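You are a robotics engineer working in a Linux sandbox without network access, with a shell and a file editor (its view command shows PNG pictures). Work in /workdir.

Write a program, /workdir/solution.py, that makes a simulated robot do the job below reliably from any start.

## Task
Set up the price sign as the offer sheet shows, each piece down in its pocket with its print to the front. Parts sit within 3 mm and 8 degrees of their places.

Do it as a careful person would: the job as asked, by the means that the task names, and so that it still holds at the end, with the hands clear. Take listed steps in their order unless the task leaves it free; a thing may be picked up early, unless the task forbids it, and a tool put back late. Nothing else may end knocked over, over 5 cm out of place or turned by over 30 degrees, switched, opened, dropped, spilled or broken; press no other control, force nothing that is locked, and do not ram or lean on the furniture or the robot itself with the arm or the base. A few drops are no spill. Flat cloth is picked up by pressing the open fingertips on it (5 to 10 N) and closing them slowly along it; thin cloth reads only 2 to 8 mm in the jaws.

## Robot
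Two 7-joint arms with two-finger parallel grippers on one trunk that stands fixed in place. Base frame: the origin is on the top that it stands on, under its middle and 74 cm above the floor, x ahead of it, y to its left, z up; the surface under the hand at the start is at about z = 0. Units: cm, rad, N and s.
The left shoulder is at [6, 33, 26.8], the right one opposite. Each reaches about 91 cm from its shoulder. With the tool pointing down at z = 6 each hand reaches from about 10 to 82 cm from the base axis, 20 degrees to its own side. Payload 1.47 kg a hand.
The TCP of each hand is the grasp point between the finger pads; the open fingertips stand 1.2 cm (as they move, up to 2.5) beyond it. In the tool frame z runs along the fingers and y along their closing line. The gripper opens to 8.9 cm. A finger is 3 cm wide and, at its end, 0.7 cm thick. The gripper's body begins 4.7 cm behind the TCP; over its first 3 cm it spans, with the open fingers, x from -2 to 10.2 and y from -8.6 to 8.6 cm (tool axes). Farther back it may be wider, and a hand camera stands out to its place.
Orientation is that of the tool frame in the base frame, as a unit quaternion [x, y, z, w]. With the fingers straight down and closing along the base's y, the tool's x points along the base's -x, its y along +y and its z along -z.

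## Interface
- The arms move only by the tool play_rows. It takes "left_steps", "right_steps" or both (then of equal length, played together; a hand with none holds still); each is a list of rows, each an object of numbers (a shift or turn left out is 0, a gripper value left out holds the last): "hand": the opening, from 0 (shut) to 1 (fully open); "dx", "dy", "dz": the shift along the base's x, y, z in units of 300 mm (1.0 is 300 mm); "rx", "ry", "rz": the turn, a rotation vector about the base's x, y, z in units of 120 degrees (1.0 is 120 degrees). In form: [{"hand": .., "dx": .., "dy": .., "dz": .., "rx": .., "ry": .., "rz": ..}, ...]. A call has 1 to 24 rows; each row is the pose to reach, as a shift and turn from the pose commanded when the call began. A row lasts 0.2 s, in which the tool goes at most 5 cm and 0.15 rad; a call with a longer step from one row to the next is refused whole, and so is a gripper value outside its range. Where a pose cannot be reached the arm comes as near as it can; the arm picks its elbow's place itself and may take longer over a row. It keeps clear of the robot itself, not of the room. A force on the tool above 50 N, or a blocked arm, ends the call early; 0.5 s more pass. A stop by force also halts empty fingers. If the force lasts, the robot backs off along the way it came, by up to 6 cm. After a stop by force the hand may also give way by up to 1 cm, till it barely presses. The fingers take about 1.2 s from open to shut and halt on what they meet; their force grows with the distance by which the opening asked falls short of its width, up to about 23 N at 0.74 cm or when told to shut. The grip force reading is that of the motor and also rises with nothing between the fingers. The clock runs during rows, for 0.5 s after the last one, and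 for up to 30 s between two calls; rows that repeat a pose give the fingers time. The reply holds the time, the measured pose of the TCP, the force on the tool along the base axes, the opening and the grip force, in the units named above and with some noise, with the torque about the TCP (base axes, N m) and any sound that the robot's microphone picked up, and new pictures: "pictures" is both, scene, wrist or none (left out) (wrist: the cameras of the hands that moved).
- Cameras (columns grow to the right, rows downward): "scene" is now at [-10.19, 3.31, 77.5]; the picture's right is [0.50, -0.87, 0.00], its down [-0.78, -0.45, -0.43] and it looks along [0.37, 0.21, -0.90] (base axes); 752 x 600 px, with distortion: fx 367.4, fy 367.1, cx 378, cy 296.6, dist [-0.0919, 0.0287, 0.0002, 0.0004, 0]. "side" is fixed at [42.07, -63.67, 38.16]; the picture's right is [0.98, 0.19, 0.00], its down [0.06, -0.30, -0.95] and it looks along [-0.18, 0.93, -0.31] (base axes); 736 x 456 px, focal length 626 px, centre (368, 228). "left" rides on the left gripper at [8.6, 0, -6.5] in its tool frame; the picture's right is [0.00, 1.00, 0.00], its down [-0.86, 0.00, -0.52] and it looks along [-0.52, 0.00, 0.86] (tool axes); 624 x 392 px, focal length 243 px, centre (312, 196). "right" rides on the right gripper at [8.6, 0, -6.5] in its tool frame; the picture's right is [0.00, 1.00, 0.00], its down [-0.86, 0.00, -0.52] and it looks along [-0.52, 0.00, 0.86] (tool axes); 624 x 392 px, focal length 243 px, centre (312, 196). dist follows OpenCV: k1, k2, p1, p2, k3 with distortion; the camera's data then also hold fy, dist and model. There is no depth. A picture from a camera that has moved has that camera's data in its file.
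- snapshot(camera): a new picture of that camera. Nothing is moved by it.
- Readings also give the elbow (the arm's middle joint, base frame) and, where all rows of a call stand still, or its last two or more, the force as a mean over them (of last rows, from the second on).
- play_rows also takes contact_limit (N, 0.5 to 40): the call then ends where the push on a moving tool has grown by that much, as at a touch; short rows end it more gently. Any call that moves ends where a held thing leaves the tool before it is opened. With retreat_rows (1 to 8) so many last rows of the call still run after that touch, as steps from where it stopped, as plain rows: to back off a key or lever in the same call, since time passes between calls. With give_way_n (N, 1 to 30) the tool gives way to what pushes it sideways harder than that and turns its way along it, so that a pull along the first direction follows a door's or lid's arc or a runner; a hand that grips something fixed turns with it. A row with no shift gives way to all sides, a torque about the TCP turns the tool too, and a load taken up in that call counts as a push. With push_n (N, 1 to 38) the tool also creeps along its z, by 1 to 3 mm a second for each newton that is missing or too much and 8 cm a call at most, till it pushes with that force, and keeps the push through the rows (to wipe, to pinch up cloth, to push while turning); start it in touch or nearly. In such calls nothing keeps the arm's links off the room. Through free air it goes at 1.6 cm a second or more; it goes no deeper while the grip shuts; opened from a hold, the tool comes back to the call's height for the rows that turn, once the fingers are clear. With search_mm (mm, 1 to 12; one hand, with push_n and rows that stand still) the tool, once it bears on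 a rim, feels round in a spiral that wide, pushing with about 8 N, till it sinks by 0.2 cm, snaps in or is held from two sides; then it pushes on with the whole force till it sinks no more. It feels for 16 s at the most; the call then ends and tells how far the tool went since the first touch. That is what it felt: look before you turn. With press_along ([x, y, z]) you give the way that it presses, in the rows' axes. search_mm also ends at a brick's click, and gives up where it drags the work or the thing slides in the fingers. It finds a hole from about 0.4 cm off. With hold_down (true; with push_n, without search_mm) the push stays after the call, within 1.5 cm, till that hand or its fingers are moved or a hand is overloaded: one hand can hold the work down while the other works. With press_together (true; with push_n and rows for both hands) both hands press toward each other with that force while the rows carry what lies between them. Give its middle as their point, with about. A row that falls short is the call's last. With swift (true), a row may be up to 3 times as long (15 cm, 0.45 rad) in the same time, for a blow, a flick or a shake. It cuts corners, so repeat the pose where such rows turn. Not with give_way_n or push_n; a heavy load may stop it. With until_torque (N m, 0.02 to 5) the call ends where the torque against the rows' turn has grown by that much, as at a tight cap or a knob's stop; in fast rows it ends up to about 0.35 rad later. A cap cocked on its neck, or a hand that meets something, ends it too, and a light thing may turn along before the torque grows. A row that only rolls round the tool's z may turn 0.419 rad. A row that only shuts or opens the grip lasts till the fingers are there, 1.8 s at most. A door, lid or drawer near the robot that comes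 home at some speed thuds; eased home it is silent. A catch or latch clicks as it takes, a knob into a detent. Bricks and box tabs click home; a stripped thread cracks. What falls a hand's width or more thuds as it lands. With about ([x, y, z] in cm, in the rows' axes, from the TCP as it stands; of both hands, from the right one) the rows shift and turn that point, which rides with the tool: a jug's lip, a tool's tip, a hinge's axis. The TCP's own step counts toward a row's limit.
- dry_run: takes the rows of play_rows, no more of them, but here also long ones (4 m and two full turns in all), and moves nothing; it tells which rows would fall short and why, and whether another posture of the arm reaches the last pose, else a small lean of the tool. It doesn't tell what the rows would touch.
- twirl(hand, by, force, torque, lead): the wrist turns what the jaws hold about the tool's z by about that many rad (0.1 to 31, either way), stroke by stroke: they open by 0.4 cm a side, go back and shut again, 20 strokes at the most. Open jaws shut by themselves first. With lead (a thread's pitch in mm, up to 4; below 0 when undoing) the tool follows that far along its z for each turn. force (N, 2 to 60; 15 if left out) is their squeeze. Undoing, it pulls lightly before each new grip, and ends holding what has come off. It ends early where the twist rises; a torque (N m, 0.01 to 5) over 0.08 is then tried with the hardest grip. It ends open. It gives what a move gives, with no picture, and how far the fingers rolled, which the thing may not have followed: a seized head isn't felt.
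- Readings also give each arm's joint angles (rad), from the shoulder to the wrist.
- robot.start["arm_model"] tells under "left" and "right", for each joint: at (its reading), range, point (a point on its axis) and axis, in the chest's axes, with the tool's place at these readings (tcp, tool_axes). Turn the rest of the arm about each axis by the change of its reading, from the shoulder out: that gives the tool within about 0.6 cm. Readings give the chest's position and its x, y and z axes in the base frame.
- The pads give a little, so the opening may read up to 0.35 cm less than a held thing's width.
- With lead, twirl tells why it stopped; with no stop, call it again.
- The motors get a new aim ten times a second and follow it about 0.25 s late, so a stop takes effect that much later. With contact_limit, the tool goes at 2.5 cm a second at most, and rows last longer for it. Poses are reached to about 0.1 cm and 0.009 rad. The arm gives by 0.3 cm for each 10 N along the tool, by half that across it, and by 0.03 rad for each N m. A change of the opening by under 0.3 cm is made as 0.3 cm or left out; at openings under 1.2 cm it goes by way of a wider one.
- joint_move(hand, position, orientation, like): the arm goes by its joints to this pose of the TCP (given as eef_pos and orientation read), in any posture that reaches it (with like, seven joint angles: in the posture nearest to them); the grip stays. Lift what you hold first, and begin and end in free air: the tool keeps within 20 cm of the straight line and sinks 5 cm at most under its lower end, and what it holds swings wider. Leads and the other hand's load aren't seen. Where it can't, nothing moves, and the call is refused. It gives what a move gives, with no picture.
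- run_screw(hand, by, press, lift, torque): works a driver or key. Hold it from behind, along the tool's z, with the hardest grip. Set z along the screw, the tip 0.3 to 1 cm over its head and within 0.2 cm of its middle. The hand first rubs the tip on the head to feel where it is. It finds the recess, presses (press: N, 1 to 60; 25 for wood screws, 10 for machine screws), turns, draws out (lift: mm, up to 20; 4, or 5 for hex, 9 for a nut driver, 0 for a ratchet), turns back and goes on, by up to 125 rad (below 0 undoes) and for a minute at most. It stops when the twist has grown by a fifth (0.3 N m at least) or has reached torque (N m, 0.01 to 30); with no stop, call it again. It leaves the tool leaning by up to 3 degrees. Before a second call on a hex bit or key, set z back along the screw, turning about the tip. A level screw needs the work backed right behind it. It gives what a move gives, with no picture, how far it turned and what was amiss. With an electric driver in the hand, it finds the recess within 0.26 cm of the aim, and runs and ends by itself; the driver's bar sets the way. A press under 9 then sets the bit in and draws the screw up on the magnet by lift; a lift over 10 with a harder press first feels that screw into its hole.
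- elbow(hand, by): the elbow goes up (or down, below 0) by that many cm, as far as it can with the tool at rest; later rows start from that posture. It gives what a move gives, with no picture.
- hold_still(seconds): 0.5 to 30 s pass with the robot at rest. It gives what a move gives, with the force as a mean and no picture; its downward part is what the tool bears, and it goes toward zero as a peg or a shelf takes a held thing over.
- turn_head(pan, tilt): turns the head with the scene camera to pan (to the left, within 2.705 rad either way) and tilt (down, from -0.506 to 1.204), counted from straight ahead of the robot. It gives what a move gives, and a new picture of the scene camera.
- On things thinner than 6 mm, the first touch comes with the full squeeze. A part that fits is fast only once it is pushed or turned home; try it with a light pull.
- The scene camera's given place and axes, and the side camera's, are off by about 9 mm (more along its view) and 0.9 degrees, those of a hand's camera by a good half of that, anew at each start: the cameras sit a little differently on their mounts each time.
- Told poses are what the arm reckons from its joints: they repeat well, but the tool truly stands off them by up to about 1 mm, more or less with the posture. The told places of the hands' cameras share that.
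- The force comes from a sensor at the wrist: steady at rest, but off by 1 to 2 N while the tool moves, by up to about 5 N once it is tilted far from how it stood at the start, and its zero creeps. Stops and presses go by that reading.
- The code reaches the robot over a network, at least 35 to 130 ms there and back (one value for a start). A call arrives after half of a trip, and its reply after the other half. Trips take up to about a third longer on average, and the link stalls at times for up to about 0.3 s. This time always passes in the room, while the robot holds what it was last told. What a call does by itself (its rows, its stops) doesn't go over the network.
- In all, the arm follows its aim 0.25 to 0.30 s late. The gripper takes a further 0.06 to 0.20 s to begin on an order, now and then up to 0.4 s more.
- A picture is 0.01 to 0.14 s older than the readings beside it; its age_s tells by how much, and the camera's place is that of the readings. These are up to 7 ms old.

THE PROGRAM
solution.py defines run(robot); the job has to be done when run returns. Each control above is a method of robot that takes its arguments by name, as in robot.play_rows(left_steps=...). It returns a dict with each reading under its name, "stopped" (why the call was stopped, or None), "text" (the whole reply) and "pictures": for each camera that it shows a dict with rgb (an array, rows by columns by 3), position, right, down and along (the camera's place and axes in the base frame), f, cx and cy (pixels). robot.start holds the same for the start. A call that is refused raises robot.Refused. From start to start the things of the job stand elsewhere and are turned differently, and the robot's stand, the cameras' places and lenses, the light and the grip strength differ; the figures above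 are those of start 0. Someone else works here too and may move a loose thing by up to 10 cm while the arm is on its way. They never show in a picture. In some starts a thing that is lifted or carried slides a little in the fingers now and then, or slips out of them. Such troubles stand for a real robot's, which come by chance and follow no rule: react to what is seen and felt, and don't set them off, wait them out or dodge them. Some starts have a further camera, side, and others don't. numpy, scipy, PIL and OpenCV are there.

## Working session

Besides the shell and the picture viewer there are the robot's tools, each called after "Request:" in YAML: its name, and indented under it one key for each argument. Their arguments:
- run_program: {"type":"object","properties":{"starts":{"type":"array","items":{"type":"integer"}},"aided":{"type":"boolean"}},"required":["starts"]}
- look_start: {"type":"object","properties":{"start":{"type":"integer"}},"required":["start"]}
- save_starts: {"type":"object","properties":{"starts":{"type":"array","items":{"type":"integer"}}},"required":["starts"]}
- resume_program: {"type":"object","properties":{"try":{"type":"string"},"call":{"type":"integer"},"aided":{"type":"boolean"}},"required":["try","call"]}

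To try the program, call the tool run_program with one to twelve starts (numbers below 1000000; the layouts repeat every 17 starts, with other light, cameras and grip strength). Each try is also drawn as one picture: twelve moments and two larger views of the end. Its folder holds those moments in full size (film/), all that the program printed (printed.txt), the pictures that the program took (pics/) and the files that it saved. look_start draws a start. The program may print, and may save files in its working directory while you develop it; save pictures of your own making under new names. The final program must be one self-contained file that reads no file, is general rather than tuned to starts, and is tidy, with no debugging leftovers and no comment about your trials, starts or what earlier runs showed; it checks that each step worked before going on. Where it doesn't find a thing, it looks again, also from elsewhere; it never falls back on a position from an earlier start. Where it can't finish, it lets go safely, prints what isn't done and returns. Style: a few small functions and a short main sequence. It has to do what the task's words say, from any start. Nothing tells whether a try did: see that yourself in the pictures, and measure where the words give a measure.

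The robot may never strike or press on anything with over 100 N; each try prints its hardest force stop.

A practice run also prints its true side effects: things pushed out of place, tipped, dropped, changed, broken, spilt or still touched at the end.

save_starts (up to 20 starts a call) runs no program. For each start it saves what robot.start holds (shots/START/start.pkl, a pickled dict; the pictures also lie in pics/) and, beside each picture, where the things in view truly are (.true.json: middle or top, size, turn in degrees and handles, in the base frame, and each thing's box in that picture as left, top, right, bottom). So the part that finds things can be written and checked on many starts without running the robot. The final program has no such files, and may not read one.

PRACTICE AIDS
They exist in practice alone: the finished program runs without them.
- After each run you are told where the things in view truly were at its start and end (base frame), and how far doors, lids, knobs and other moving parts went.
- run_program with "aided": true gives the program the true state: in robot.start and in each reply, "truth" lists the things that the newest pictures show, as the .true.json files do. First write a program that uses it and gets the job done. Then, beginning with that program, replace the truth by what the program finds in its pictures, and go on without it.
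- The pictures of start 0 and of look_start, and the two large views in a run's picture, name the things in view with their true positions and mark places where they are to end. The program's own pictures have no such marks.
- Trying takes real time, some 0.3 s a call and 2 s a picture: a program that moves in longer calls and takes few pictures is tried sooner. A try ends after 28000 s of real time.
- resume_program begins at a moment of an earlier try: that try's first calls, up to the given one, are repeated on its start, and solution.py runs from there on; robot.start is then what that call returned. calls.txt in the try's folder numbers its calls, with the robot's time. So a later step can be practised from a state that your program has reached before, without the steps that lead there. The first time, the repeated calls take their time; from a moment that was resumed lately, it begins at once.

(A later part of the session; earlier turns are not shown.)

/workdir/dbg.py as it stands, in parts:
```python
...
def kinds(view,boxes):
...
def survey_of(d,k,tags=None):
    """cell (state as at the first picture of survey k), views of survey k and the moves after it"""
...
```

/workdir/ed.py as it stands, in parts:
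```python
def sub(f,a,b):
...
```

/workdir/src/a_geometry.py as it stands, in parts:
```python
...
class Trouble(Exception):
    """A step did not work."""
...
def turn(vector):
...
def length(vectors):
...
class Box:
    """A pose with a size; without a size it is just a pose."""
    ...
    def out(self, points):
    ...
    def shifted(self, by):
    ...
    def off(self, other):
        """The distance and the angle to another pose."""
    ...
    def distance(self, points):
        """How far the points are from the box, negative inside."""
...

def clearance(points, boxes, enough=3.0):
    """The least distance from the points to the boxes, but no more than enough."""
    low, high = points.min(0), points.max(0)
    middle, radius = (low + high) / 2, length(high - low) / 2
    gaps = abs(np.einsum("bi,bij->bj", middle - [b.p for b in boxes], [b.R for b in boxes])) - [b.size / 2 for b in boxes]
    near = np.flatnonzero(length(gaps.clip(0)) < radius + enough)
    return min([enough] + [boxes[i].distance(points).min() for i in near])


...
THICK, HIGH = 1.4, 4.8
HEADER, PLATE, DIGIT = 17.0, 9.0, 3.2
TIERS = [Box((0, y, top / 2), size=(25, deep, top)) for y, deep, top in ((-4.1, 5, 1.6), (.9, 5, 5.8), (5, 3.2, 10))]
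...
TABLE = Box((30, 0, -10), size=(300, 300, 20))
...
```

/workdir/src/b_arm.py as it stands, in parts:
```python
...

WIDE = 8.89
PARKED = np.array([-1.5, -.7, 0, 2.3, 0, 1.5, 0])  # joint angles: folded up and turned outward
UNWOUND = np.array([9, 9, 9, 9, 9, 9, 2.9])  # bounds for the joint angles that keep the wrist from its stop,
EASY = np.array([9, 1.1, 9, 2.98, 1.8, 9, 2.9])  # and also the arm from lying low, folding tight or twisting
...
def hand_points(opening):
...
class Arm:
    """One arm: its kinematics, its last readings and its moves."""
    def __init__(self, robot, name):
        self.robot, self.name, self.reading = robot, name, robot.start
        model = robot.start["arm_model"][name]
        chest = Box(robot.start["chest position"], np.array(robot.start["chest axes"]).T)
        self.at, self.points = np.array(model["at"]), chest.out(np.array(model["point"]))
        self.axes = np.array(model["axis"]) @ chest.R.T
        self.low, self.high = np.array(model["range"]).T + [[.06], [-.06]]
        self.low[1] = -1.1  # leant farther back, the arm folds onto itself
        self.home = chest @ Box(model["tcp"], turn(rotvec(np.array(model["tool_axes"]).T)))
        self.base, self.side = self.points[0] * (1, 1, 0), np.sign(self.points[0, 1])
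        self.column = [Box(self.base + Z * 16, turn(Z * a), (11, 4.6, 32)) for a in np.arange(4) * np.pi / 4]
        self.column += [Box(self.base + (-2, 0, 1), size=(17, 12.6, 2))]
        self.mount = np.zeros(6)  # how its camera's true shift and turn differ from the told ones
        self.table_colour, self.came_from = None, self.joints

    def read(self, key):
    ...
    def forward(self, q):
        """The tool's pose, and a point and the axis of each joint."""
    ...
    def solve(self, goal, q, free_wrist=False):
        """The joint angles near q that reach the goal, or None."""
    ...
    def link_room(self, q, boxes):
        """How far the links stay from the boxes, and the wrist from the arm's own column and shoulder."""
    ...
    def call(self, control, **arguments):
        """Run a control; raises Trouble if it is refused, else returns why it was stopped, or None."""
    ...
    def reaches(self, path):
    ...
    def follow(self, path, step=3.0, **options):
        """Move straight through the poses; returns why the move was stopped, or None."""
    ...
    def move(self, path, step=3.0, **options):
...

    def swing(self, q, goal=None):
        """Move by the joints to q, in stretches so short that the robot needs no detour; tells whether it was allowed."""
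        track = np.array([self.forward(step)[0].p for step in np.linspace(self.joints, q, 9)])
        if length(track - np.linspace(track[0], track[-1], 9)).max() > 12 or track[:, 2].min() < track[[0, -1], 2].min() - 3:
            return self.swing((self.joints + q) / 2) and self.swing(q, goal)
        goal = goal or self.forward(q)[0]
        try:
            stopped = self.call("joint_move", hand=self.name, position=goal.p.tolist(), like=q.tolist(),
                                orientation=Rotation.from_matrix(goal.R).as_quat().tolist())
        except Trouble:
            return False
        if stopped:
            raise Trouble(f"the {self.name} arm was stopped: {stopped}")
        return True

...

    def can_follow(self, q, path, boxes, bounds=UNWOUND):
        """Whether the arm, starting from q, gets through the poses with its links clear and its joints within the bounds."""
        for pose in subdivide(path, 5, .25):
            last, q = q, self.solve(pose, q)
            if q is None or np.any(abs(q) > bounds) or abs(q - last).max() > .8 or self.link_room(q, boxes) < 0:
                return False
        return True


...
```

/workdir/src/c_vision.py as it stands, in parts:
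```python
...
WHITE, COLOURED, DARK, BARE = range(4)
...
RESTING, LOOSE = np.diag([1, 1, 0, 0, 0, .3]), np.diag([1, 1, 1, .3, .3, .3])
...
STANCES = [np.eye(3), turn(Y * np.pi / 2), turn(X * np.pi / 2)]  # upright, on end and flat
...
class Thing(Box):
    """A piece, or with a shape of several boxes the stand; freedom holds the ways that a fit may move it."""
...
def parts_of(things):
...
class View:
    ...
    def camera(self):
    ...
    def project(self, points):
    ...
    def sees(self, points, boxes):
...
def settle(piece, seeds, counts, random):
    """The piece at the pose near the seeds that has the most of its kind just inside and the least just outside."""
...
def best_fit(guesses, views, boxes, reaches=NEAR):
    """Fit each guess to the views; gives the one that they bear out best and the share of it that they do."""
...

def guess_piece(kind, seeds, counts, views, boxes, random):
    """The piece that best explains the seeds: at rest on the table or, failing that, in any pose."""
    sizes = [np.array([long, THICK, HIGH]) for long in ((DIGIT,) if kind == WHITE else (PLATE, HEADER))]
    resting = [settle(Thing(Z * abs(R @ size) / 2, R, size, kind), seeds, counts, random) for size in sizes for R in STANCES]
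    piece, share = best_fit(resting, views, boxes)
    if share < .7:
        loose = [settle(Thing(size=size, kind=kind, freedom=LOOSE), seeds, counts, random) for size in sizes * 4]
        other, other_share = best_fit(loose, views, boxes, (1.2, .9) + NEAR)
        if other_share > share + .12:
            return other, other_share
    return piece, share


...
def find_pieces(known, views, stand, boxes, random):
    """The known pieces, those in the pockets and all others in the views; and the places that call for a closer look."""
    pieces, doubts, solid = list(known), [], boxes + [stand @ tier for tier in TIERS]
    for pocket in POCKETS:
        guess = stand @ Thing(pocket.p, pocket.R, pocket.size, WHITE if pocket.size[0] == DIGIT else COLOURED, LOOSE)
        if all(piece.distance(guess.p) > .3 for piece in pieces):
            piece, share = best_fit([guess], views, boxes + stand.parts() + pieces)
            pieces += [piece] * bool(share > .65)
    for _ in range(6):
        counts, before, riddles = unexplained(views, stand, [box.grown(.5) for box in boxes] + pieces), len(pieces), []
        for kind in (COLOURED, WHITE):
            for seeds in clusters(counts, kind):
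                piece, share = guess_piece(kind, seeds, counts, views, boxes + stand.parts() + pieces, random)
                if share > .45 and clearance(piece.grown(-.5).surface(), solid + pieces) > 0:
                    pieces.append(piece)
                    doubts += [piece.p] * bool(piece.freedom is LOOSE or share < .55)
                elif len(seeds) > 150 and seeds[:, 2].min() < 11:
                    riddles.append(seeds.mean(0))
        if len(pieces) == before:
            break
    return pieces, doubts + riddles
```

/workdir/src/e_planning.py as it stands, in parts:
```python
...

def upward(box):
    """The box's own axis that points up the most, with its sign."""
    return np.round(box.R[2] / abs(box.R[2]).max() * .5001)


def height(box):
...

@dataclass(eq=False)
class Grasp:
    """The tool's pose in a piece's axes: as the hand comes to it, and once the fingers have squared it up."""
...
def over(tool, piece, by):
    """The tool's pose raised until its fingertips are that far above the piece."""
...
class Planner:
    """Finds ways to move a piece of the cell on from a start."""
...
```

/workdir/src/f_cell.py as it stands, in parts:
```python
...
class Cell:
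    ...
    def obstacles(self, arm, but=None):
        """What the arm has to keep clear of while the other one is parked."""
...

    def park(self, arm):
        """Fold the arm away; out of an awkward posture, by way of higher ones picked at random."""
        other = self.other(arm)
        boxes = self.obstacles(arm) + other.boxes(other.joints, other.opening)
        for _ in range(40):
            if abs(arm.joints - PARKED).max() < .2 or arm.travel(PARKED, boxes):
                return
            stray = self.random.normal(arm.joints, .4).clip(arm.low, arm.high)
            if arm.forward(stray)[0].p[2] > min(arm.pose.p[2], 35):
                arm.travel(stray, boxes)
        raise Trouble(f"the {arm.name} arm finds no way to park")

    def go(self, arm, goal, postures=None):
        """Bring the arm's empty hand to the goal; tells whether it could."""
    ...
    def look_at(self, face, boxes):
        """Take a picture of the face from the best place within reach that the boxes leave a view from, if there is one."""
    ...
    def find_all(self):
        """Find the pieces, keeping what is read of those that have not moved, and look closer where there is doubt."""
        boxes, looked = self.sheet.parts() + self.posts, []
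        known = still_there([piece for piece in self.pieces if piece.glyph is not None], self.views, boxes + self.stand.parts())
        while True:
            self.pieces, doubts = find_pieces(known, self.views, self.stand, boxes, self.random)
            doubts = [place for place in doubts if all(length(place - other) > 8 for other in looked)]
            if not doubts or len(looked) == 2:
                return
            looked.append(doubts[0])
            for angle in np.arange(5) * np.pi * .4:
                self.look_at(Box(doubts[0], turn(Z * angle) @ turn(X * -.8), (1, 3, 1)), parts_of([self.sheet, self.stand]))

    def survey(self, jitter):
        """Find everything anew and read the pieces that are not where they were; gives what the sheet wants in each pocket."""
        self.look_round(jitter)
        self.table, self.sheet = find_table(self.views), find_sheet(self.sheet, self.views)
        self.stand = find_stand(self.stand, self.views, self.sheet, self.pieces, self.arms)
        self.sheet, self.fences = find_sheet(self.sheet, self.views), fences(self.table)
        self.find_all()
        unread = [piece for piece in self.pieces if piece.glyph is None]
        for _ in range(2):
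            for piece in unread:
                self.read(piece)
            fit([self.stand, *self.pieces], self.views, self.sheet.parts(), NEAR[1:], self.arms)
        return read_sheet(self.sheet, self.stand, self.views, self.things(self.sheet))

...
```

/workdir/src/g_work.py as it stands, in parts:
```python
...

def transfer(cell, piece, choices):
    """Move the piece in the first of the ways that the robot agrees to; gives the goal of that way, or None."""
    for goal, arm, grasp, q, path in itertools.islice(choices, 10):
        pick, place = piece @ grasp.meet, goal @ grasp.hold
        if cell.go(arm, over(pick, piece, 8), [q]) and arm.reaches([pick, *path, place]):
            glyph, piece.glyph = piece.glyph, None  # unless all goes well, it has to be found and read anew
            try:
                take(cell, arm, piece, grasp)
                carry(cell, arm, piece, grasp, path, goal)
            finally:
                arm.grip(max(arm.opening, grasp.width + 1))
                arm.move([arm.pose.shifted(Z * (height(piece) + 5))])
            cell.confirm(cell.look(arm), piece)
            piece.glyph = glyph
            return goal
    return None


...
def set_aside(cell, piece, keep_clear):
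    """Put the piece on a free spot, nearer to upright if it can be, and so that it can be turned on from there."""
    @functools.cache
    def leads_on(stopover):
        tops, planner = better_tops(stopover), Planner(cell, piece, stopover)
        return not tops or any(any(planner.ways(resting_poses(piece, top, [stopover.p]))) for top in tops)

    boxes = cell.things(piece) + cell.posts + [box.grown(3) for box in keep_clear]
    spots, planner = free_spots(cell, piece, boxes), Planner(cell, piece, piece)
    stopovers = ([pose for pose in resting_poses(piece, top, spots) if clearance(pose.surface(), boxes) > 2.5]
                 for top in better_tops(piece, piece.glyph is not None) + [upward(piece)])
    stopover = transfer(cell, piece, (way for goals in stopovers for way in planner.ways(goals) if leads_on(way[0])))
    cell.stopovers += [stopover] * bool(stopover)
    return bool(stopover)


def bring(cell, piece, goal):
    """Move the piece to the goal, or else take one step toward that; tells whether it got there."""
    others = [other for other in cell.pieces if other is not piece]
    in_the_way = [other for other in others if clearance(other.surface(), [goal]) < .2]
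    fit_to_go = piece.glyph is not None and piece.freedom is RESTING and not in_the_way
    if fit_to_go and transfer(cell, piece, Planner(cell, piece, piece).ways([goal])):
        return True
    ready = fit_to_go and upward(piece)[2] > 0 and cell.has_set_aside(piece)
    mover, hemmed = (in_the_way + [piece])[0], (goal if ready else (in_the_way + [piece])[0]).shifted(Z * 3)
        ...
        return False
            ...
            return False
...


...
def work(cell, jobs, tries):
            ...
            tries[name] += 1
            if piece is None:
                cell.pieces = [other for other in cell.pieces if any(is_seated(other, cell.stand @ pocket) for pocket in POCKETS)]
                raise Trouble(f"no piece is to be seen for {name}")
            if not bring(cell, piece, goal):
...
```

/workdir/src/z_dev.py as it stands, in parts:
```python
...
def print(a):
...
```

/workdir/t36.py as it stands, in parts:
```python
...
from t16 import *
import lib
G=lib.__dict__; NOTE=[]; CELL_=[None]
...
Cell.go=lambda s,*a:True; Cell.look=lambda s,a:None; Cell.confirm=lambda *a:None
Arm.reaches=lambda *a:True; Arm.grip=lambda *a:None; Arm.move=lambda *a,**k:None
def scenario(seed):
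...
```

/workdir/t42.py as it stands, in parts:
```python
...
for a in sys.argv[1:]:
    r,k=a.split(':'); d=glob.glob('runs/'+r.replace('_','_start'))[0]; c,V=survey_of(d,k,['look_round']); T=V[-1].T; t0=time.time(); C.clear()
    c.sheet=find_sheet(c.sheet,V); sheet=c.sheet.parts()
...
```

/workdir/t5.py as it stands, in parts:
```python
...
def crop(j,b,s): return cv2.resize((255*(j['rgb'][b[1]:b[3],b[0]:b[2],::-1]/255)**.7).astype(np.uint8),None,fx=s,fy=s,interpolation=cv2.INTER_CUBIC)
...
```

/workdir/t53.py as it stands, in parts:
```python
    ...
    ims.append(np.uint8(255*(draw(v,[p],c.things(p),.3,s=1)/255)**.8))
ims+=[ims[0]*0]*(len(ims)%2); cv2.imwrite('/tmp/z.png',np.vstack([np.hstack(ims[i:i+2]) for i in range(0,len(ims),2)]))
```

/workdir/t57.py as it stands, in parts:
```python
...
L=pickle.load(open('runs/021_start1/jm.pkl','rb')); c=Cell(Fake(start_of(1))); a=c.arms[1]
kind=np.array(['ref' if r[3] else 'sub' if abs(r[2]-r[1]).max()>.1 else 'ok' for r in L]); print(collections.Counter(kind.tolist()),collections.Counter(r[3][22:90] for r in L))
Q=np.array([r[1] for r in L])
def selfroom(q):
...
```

```bash
cd /workdir && export OMP_NUM_THREADS=1; sed -i '/^for lo in/,$d' t57.py; cat >> t57.py <<'E'
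def f(v): return ' '.join('%.1f'%x for x in v).replace('0.','.')
dev=np.array([abs(r[2]-r[1]).max() for r in L])
for i in np.flatnonzero((kind=='sub')&(dev>.45)): print('sub',f(Q[i]),'->',f(L[i][2]),'|',*a.forward(Q[i])[0].p.round().astype(int),'cam %.0f'%selfroom(Q[i])[0])
for i in np.flatnonzero(kind=='ref')[:14]: print('ref',f(Q[i]),'|',*a.forward(Q[i])[0].p.round().astype(int),'from z %.0f'%a.forward(L[i][0])[0].p[2])
dt=np.diff([r[4] for r in L]); print(np.percentile(dt[kind[1:]=='ok'],(5,50,90,99,100)))
E
python3 t57.py | tail -n +5
```

```text
sub 1.8 -1.1 -.2 2.0 -2.3 1.2 -.9 -> 1.2 -1.0 -.2 1.9 -2.1 .8 -.7 | 33 -28 90 cam 10
sub 1.2 -.4 -1.2 2.0 -.1 -1.1 -2.1 -> .2 -.5 -.5 2.0 3.1 .8 1.3 | 50 -54 77 cam 10
sub -.2 -.7 1.1 2.1 -2.3 1.5 -1.9 -> 3.0 .6 -2.0 2.1 -2.3 1.6 -2.0 | 27 4 74 cam 10
sub -.9 -.5 .7 2.5 .2 -.9 -1.2 -> 1.2 -.5 -.8 2.4 .5 -1.2 -2.3 | 53 -39 61 cam 10
sub 1.6 -.4 .3 2.0 1.7 -1.0 -.4 -> .7 -.6 .8 1.9 2.3 -.6 -.8 | 16 8 63 cam 10
sub -.4 -1.0 -.7 2.1 2.2 1.6 -2.6 -> .1 -.6 -1.1 1.7 -.9 -1.6 .5 | 10 -52 85 cam 10
sub -.3 -.5 1.1 1.9 -1.2 1.8 -.2 -> .3 -.2 .9 1.9 -1.4 2.1 -.1 | 37 -14 59 cam 10
sub .2 .1 -.6 2.1 -.5 -.7 .3 -> .8 .7 -1.7 2.0 -.7 -1.1 1.3 | 67 -47 49 cam 10
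sub .7 -.9 1.2 1.7 1.5 -.6 -2.3 -> 1.6 .2 1.3 1.5 .8 -1.4 -2.9 | -24 2 78 cam 10
sub .5 -.8 1.6 1.7 -1.0 .7 1.6 -> 2.5 .2 .1 1.6 -1.8 1.4 1.7 | -34 17 52 cam 10
sub .4 -.5 .7 2.8 1.2 -.9 -.1 -> -.2 -1.2 1.0 2.6 2.9 -.0 -1.6 | 38 -10 41 cam 10
ref -1.2 -.5 -.8 2.7 -.8 -1.3 -.8 | 1 -71 56 from z 52
ref 1.2 .3 .3 1.9 -1.0 -.4 1.2 | 1 34 39 from z 34
ref .7 .0 -.4 2.2 -1.8 1.7 1.9 | 56 -42 44 from z 45
ref -.4 -1.0 1.0 2.0 -1.9 .9 -.4 | 28 4 76 from z 76
ref .7 -.1 .5 1.9 1.3 -1.1 -2.7 | 39 -1 68 from z 71
ref 1.0 -.0 .7 1.8 .7 -1.1 -1.5 | 17 16 76 from z 71
ref .7 .0 .6 2.2 .5 -.2 -1.4 | 32 25 37 from z 47
ref 1.3 -.3 .1 1.9 -2.5 1.2 -2.1 | 24 11 80 from z 84
ref 1.2 -.2 1.3 2.3 .4 -1.1 -1.4 | -34 3 57 from z 59
ref 1.5 -.5 .3 2.2 -2.1 1.5 .4 | 17 5 71 from z 37
ref 1.5 -.3 -.2 2.1 -1.0 1.1 .4 | 36 7 39 from z 37
ref 1.8 -.6 -.6 2.3 -1.5 .6 .6 | 33 11 44 from z 37
ref 1.5 -.3 -.2 2.2 -1.8 1.1 1.3 | 40 9 47 from z 37
ref 1.3 -.3 .3 2.1 1.5 -1.2 -.5 | 27 4 59 from z 59
[1.4 1.6 2.4 2.5 3.4]
```

```bash
cd /workdir && export OMP_NUM_THREADS=1; cat > t58.py <<'E'
from dbg import *
r,k,name=sys.argv[1].split(':'); d=glob.glob('runs/'+r.replace('_','_start'))[0]; c,V=survey_of(d,k); T=V[-1].T; n=[x for x in T if name in x][0]; p=np.array(T[n]['centre']); print(p,T[n]['size'],[v.tag[5:7] for v in V])
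ims=[]
for v in sorted(V,key=lambda v:(v.camera.p-p)[2]/-length(v.camera.p-p)):
    if not v.sees(p[None]+Z*3,[])[0]: continue
    uv=v.project(p); h=int(6*v.f/length(v.camera.p-p)); crop=lambda im:cv2.resize(cv2.getRectSubPix(im,(2*h,2*h),tuple(map(float,uv))),(150,150),interpolation=cv2.INTER_CUBIC)
    ims.append(np.vstack([crop(np.uint8(255*(v.rgb[:,:,::-1]/255)**.7)),crop(kinds(v,[]))]))
cv2.imwrite('/tmp/z.png',np.hstack(ims[:8]))
E
python3 t58.py 016_18:13:two
```

```text
[28.9  3.   3.2] [3.2, 1.4, 4.8] ['ro', 'ro', 'ro', 'ro', 'ro', 'ro', 'ro', 'ro', 'ro', 'ro', 'ro', 'ro', 'ro', 'ro', 'at', 'at', 'at', 'at', 'at']
```

View /tmp/z.png

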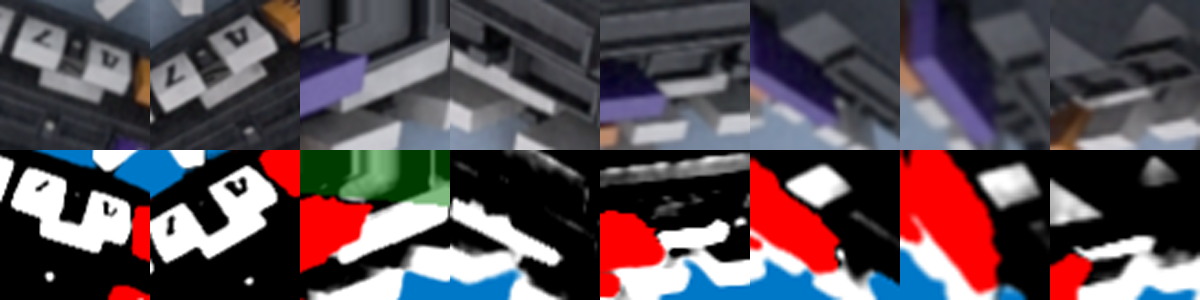

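```bash
cd /workdir && export OMP_NUM_THREADS=1; python3 - <<'E'
from ed import *
sub('b_arm.py','WIDE = 8.89\n','WIDE = 8.89\nALOFT = 31  # the robot may find its own way in a move by the joints, so these begin and end that high\n')
between('b_arm.py','    def swing(','    def can_follow(','''    def swing(self, q):
        """Move by the joints to q, in stretches so short that they need no detour; tells whether the robot took that posture."""
        track = np.array([self.forward(step)[0].p for step in np.linspace(self.joints, q, 9)])
        if length(track - np.linspace(track[0], track[-1], 9)).max() > 12 or track[:, 2].min() < track[[0, -1], 2].min() - 3:
            return self.swing((self.joints + q) / 2) and self.swing(q)
        goal = self.forward(q)[0]
        try:
            stopped = self.call("joint_move", hand=self.name, position=goal.p.tolist(), like=q.tolist(),
                                orientation=Rotation.from_matrix(goal.R).as_quat().tolist())
        except Trouble:
            return False
        if stopped:
            raise Trouble(f"the {self.name} arm was stopped: {stopped}")
        return abs(self.joints - q).max() < .5

    def room(self, q, boxes):
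        """How much room the links and the empty hand have to spare in that posture."""
        return min(self.link_room(q, boxes) + 1, clearance(self.forward(q)[0].out(hand_points(self.opening)), boxes) - .8)

    def aloft(self, q, boxes):
        """The posture that the arm gets to from q by raising its hand, straight up or else outward, as far as it needs or can."""
        pose = self.forward(q)[0]
        outward = (pose.p - self.base) * (1, 1, 0) / length((pose.p - self.base)[:2])
        for way in (Z * 3, Z * 3 + outward * 2, Z * 3 - outward * 2) * bool(pose.p[2] < ALOFT):
            higher = self.solve(pose.shifted(way), q)
            if higher is not None and abs(higher - q).max() < .4 and self.room(higher, boxes) > min(0, self.room(q, boxes) - .1):
                return [pose] + self.aloft(higher, boxes)[0], self.aloft(higher, boxes)[1]
        return [pose], q

    def detour(self, q, boxes, tried):
        """Postures that lead to q clear of the boxes and the table, by a way not yet tried; None if there are none."""
        here, boxes = self.joints, boxes + [TABLE.shifted(Z * HIGH)]
        least = min(0, self.room(here, boxes) - .1)
        for shares in [shares for shares in ((), (.5,), (0,), (1,), (0, 1)) if shares not in tried]:
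            between = [here + (q - here) * share for share in shares]
            ways = [np.r_[way[0] + .7 * way[2], -.5, 0, 2.1, way[4:]] for way in between] + [q]
            steps = [step for a, b in zip([here] + ways, ways) for step in np.linspace(a, b, int(abs(b - a).max() / .08) + 2)]
            if all(self.room(step, boxes) > least * (index < 4) for index, step in enumerate(steps)):
                tried.append(shares)
                return ways
        return None

    def travel(self, q, boxes, goal=None):
        """Take the empty hand up, over by the joints and down to the goal, in about the posture q; tells whether it could."""
        (up, _), (down, above), tried = self.aloft(self.joints, boxes), self.aloft(q, boxes), []
        if len(up) > 1 and self.reaches(up):
            self.move(up)
        while (ways := self.detour(above, boxes, tried)) and len(tried) <= 3:
            if all(map(self.swing, ways)):
                down = down[-2:0:-1] + [goal or down[0]]
                return len(down) == 1 and self.pose.off(down[0])[0] < 1 or self.reaches(down) and not self.follow(down)
        return False

''')
sub('b_arm.py','''                return [pose] + self.aloft(higher, boxes)[0], self.aloft(higher, boxes)[1]
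''','''                poses, top = self.aloft(higher, boxes)
                return [pose] + poses, top
''')
sub('b_arm.py','"""The posture that the arm gets to from q by raising its hand, straight up or else outward, as far as it needs or can."""','"""The poses by which the hand rises from the posture q, as far as it needs to or can, and the posture at the top."""')
sub('b_arm.py','self.table_colour, self.came_from = None, self.joints','self.table_colour = None')
between('f_cell.py','    def park(','    def go(','''    def park(self, arm):
        """Fold the arm away; out of an awkward posture, by way of a raised one picked at random."""
        other = self.other(arm)
        boxes = self.obstacles(arm) + other.boxes(other.joints, other.opening)
        for _ in range(5):
            if abs(arm.joints - PARKED).max() < .2 or arm.travel(PARKED, boxes) and abs(arm.joints - PARKED).max() < .2:
                return
            strays = self.random.normal(arm.joints, .4, (50, 7)).clip(arm.low, arm.high)
            any(arm.travel(q, boxes) for q in strays if arm.forward(q)[0].p[2] > ALOFT and arm.room(q, boxes) > 2)
        raise Trouble(f"the {arm.name} arm finds no way to park")

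''')
sub('f_cell.py','''            any(arm.travel(q, boxes) for q in strays if arm.forward(q)[0].p[2] > ALOFT and arm.room(q, boxes) > 2)
''','''            for q in itertools.islice((q for q in strays if arm.forward(q)[0].p[2] > ALOFT and arm.detour(q, boxes, [])), 1):
                arm.travel(q, boxes)
''')
between('f_cell.py','            doubts = [place for place in doubts','    def survey(','''            doubts += [self.stand.out(self.random.uniform((-11, -8, 6), (11, 8, 6)))] * (len(self.pieces) < len(self.homes))
            doubts = [place for place in doubts if all(length(place - other) > 8 for other in looked)]
            if not doubts or len(looked) == 2:
                return
            looked.append(doubts[0])
            for angle, tilt in zip(np.radians(range(30, 360, 60)), (-1.3, -.8) * 3):
                face = Box(doubts[0], self.stand.R @ turn(Z * angle) @ turn(X * tilt), (1, 3, 1))
                self.look_at(face, parts_of([self.sheet, self.stand]))

''')
between('c_vision.py','def guess_piece(','    if share < .7:','''def guess_piece(kind, seeds, floors, counts, views, boxes, random):
    """The piece that best explains the seeds: at rest on one of the floors or, failing that, in any pose."""
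    sizes = [np.array([long, THICK, HIGH]) for long in ((DIGIT,) if kind == WHITE else (PLATE, HEADER))]
    resting = [settle(Thing(Z * (floor + abs(R @ size) / 2), R, size, kind), seeds, counts, random)
               for floor, size, R in itertools.product(floors, sizes, STANCES)]
    piece, share = best_fit(resting, views, boxes)
    piece.freedom = LOOSE if piece.p[2] > height(piece) / 2 + 1 else RESTING
''')
sub('c_vision.py','''                piece, share = guess_piece(kind, seeds, counts,''','''                floors = [0] + [tier.size[2] for tier in TIERS if (stand @ tier).distance(seeds).min() < 2]
                piece, share = guess_piece(kind, seeds, floors, counts,''')
s=open('src/e_planning.py').read(); i=s.index('def upward('); j=s.index('@dataclass(eq=False)\nclass Grasp'); blk=s[i:j]; open('src/e_planning.py','w').write(s[:i]+s[j:])
sub('a_geometry.py','def clearance(',blk+'def clearance(')
between('g_work.py','def transfer(','            glyph, piece.glyph =','''def transfer(cell, planner, ways):
    """Move the planner's piece in the first of the ways that the robot agrees to; gives the goal of that way, or None."""
    piece = planner.piece
    for goal, arm, grasp, q, path in itertools.islice(ways, 8):
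        pick, place = piece @ grasp.meet, goal @ grasp.hold
        if not cell.go(arm, over(pick, piece, 8), [q]):
            planner.failures[arm, grasp.style] = np.inf
        elif arm.can_follow(arm.joints, [arm.pose, pick, *path, place], planner.boxes[arm], np.inf) and arm.reaches([pick, *path, place]):
''')
sub('g_work.py','transfer(cell, piece, (way for goals','transfer(cell, planner, (way for goals')
sub('g_work.py','''    if fit_to_go and transfer(cell, piece, Planner(cell, piece, piece).ways([goal])):
''','''    planner = Planner(cell, piece, piece)
    if fit_to_go and transfer(cell, planner, planner.ways([goal])):
''')
sub('g_work.py','''            if piece is None:
''','''            if piece is None:
                tries[name] += 2
''')
s=open('t36.py').read().replace("Arm.reaches=","_cf=Arm.can_follow; Arm.can_follow=lambda s,q,p,b,bounds=UNWOUND: bounds is np.inf or _cf(s,q,p,b,bounds)\nArm.reaches="); open('t36.py','w').write(s)
E
sed -n '/^def transfer/,/^def press/p' src/g_work.py | head -24; sed -i "s/\['look_round'\]); T=V/['look_round']+['look_at']*(len(a.split(':')[1])>0 and 'AT' in os.environ)); T=V/; s/^import lib/import lib,os/" t42.py; timeout 500 python3 t42.py 016_18:{12,13,15,16,20} 013_22:14 013_13:8
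```

```text
def transfer(cell, planner, ways):
    """Move the planner's piece in the first of the ways that the robot agrees to; gives the goal of that way, or None."""
    piece = planner.piece
    for goal, arm, grasp, q, path in itertools.islice(ways, 8):
        pick, place = piece @ grasp.meet, goal @ grasp.hold
        if not cell.go(arm, over(pick, piece, 8), [q]):
            planner.failures[arm, grasp.style] = np.inf
        elif arm.can_follow(arm.joints, [arm.pose, pick, *path, place], planner.boxes[arm], np.inf) and arm.reaches([pick, *path, place]):
            glyph, piece.glyph = piece.glyph, None  # unless all goes well, it has to be found and read anew
            try:
                take(cell, arm, piece, grasp)
                carry(cell, arm, piece, grasp, path, goal)
            finally:
                arm.grip(max(arm.opening, grasp.width + 1))
                arm.move([arm.pose.shifted(Z * (height(piece) + 5))])
            cell.confirm(cell.look(arm), piece)
            piece.glyph = glyph
            return goal
    return None


def press_and_pull(arm, path):
016_18:12 22s n13  D [29.  3.  3.] +two:0.89/e0.1L
016_18:13 26s n13  D [29.  3.  3.] +two:0.93/e0.1L -two:0.88/e1.1 -col:0.42/e3.2L
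016_18:15 28s n13  D [29.  3.  3.] +two:0.94/e0.0L -two:0.82/e1.1
016_18:16 31s n13  D [29.  3.  3.] +two:0.95/e0.2L -two:0.85/e1.1
016_18:20 39s n13  D [29.  3.  3.] -two:0.77/e1.2 +two:0.83/e0.1L
013_22:14 24s n13  D [32. -6.  9.] +zer:0.82/e0.1L
013_13:8 34s n13 MISS fou D [19.  9.  2.] +jui:0.56/e0.1 +fou:0.71/e0.6L
```

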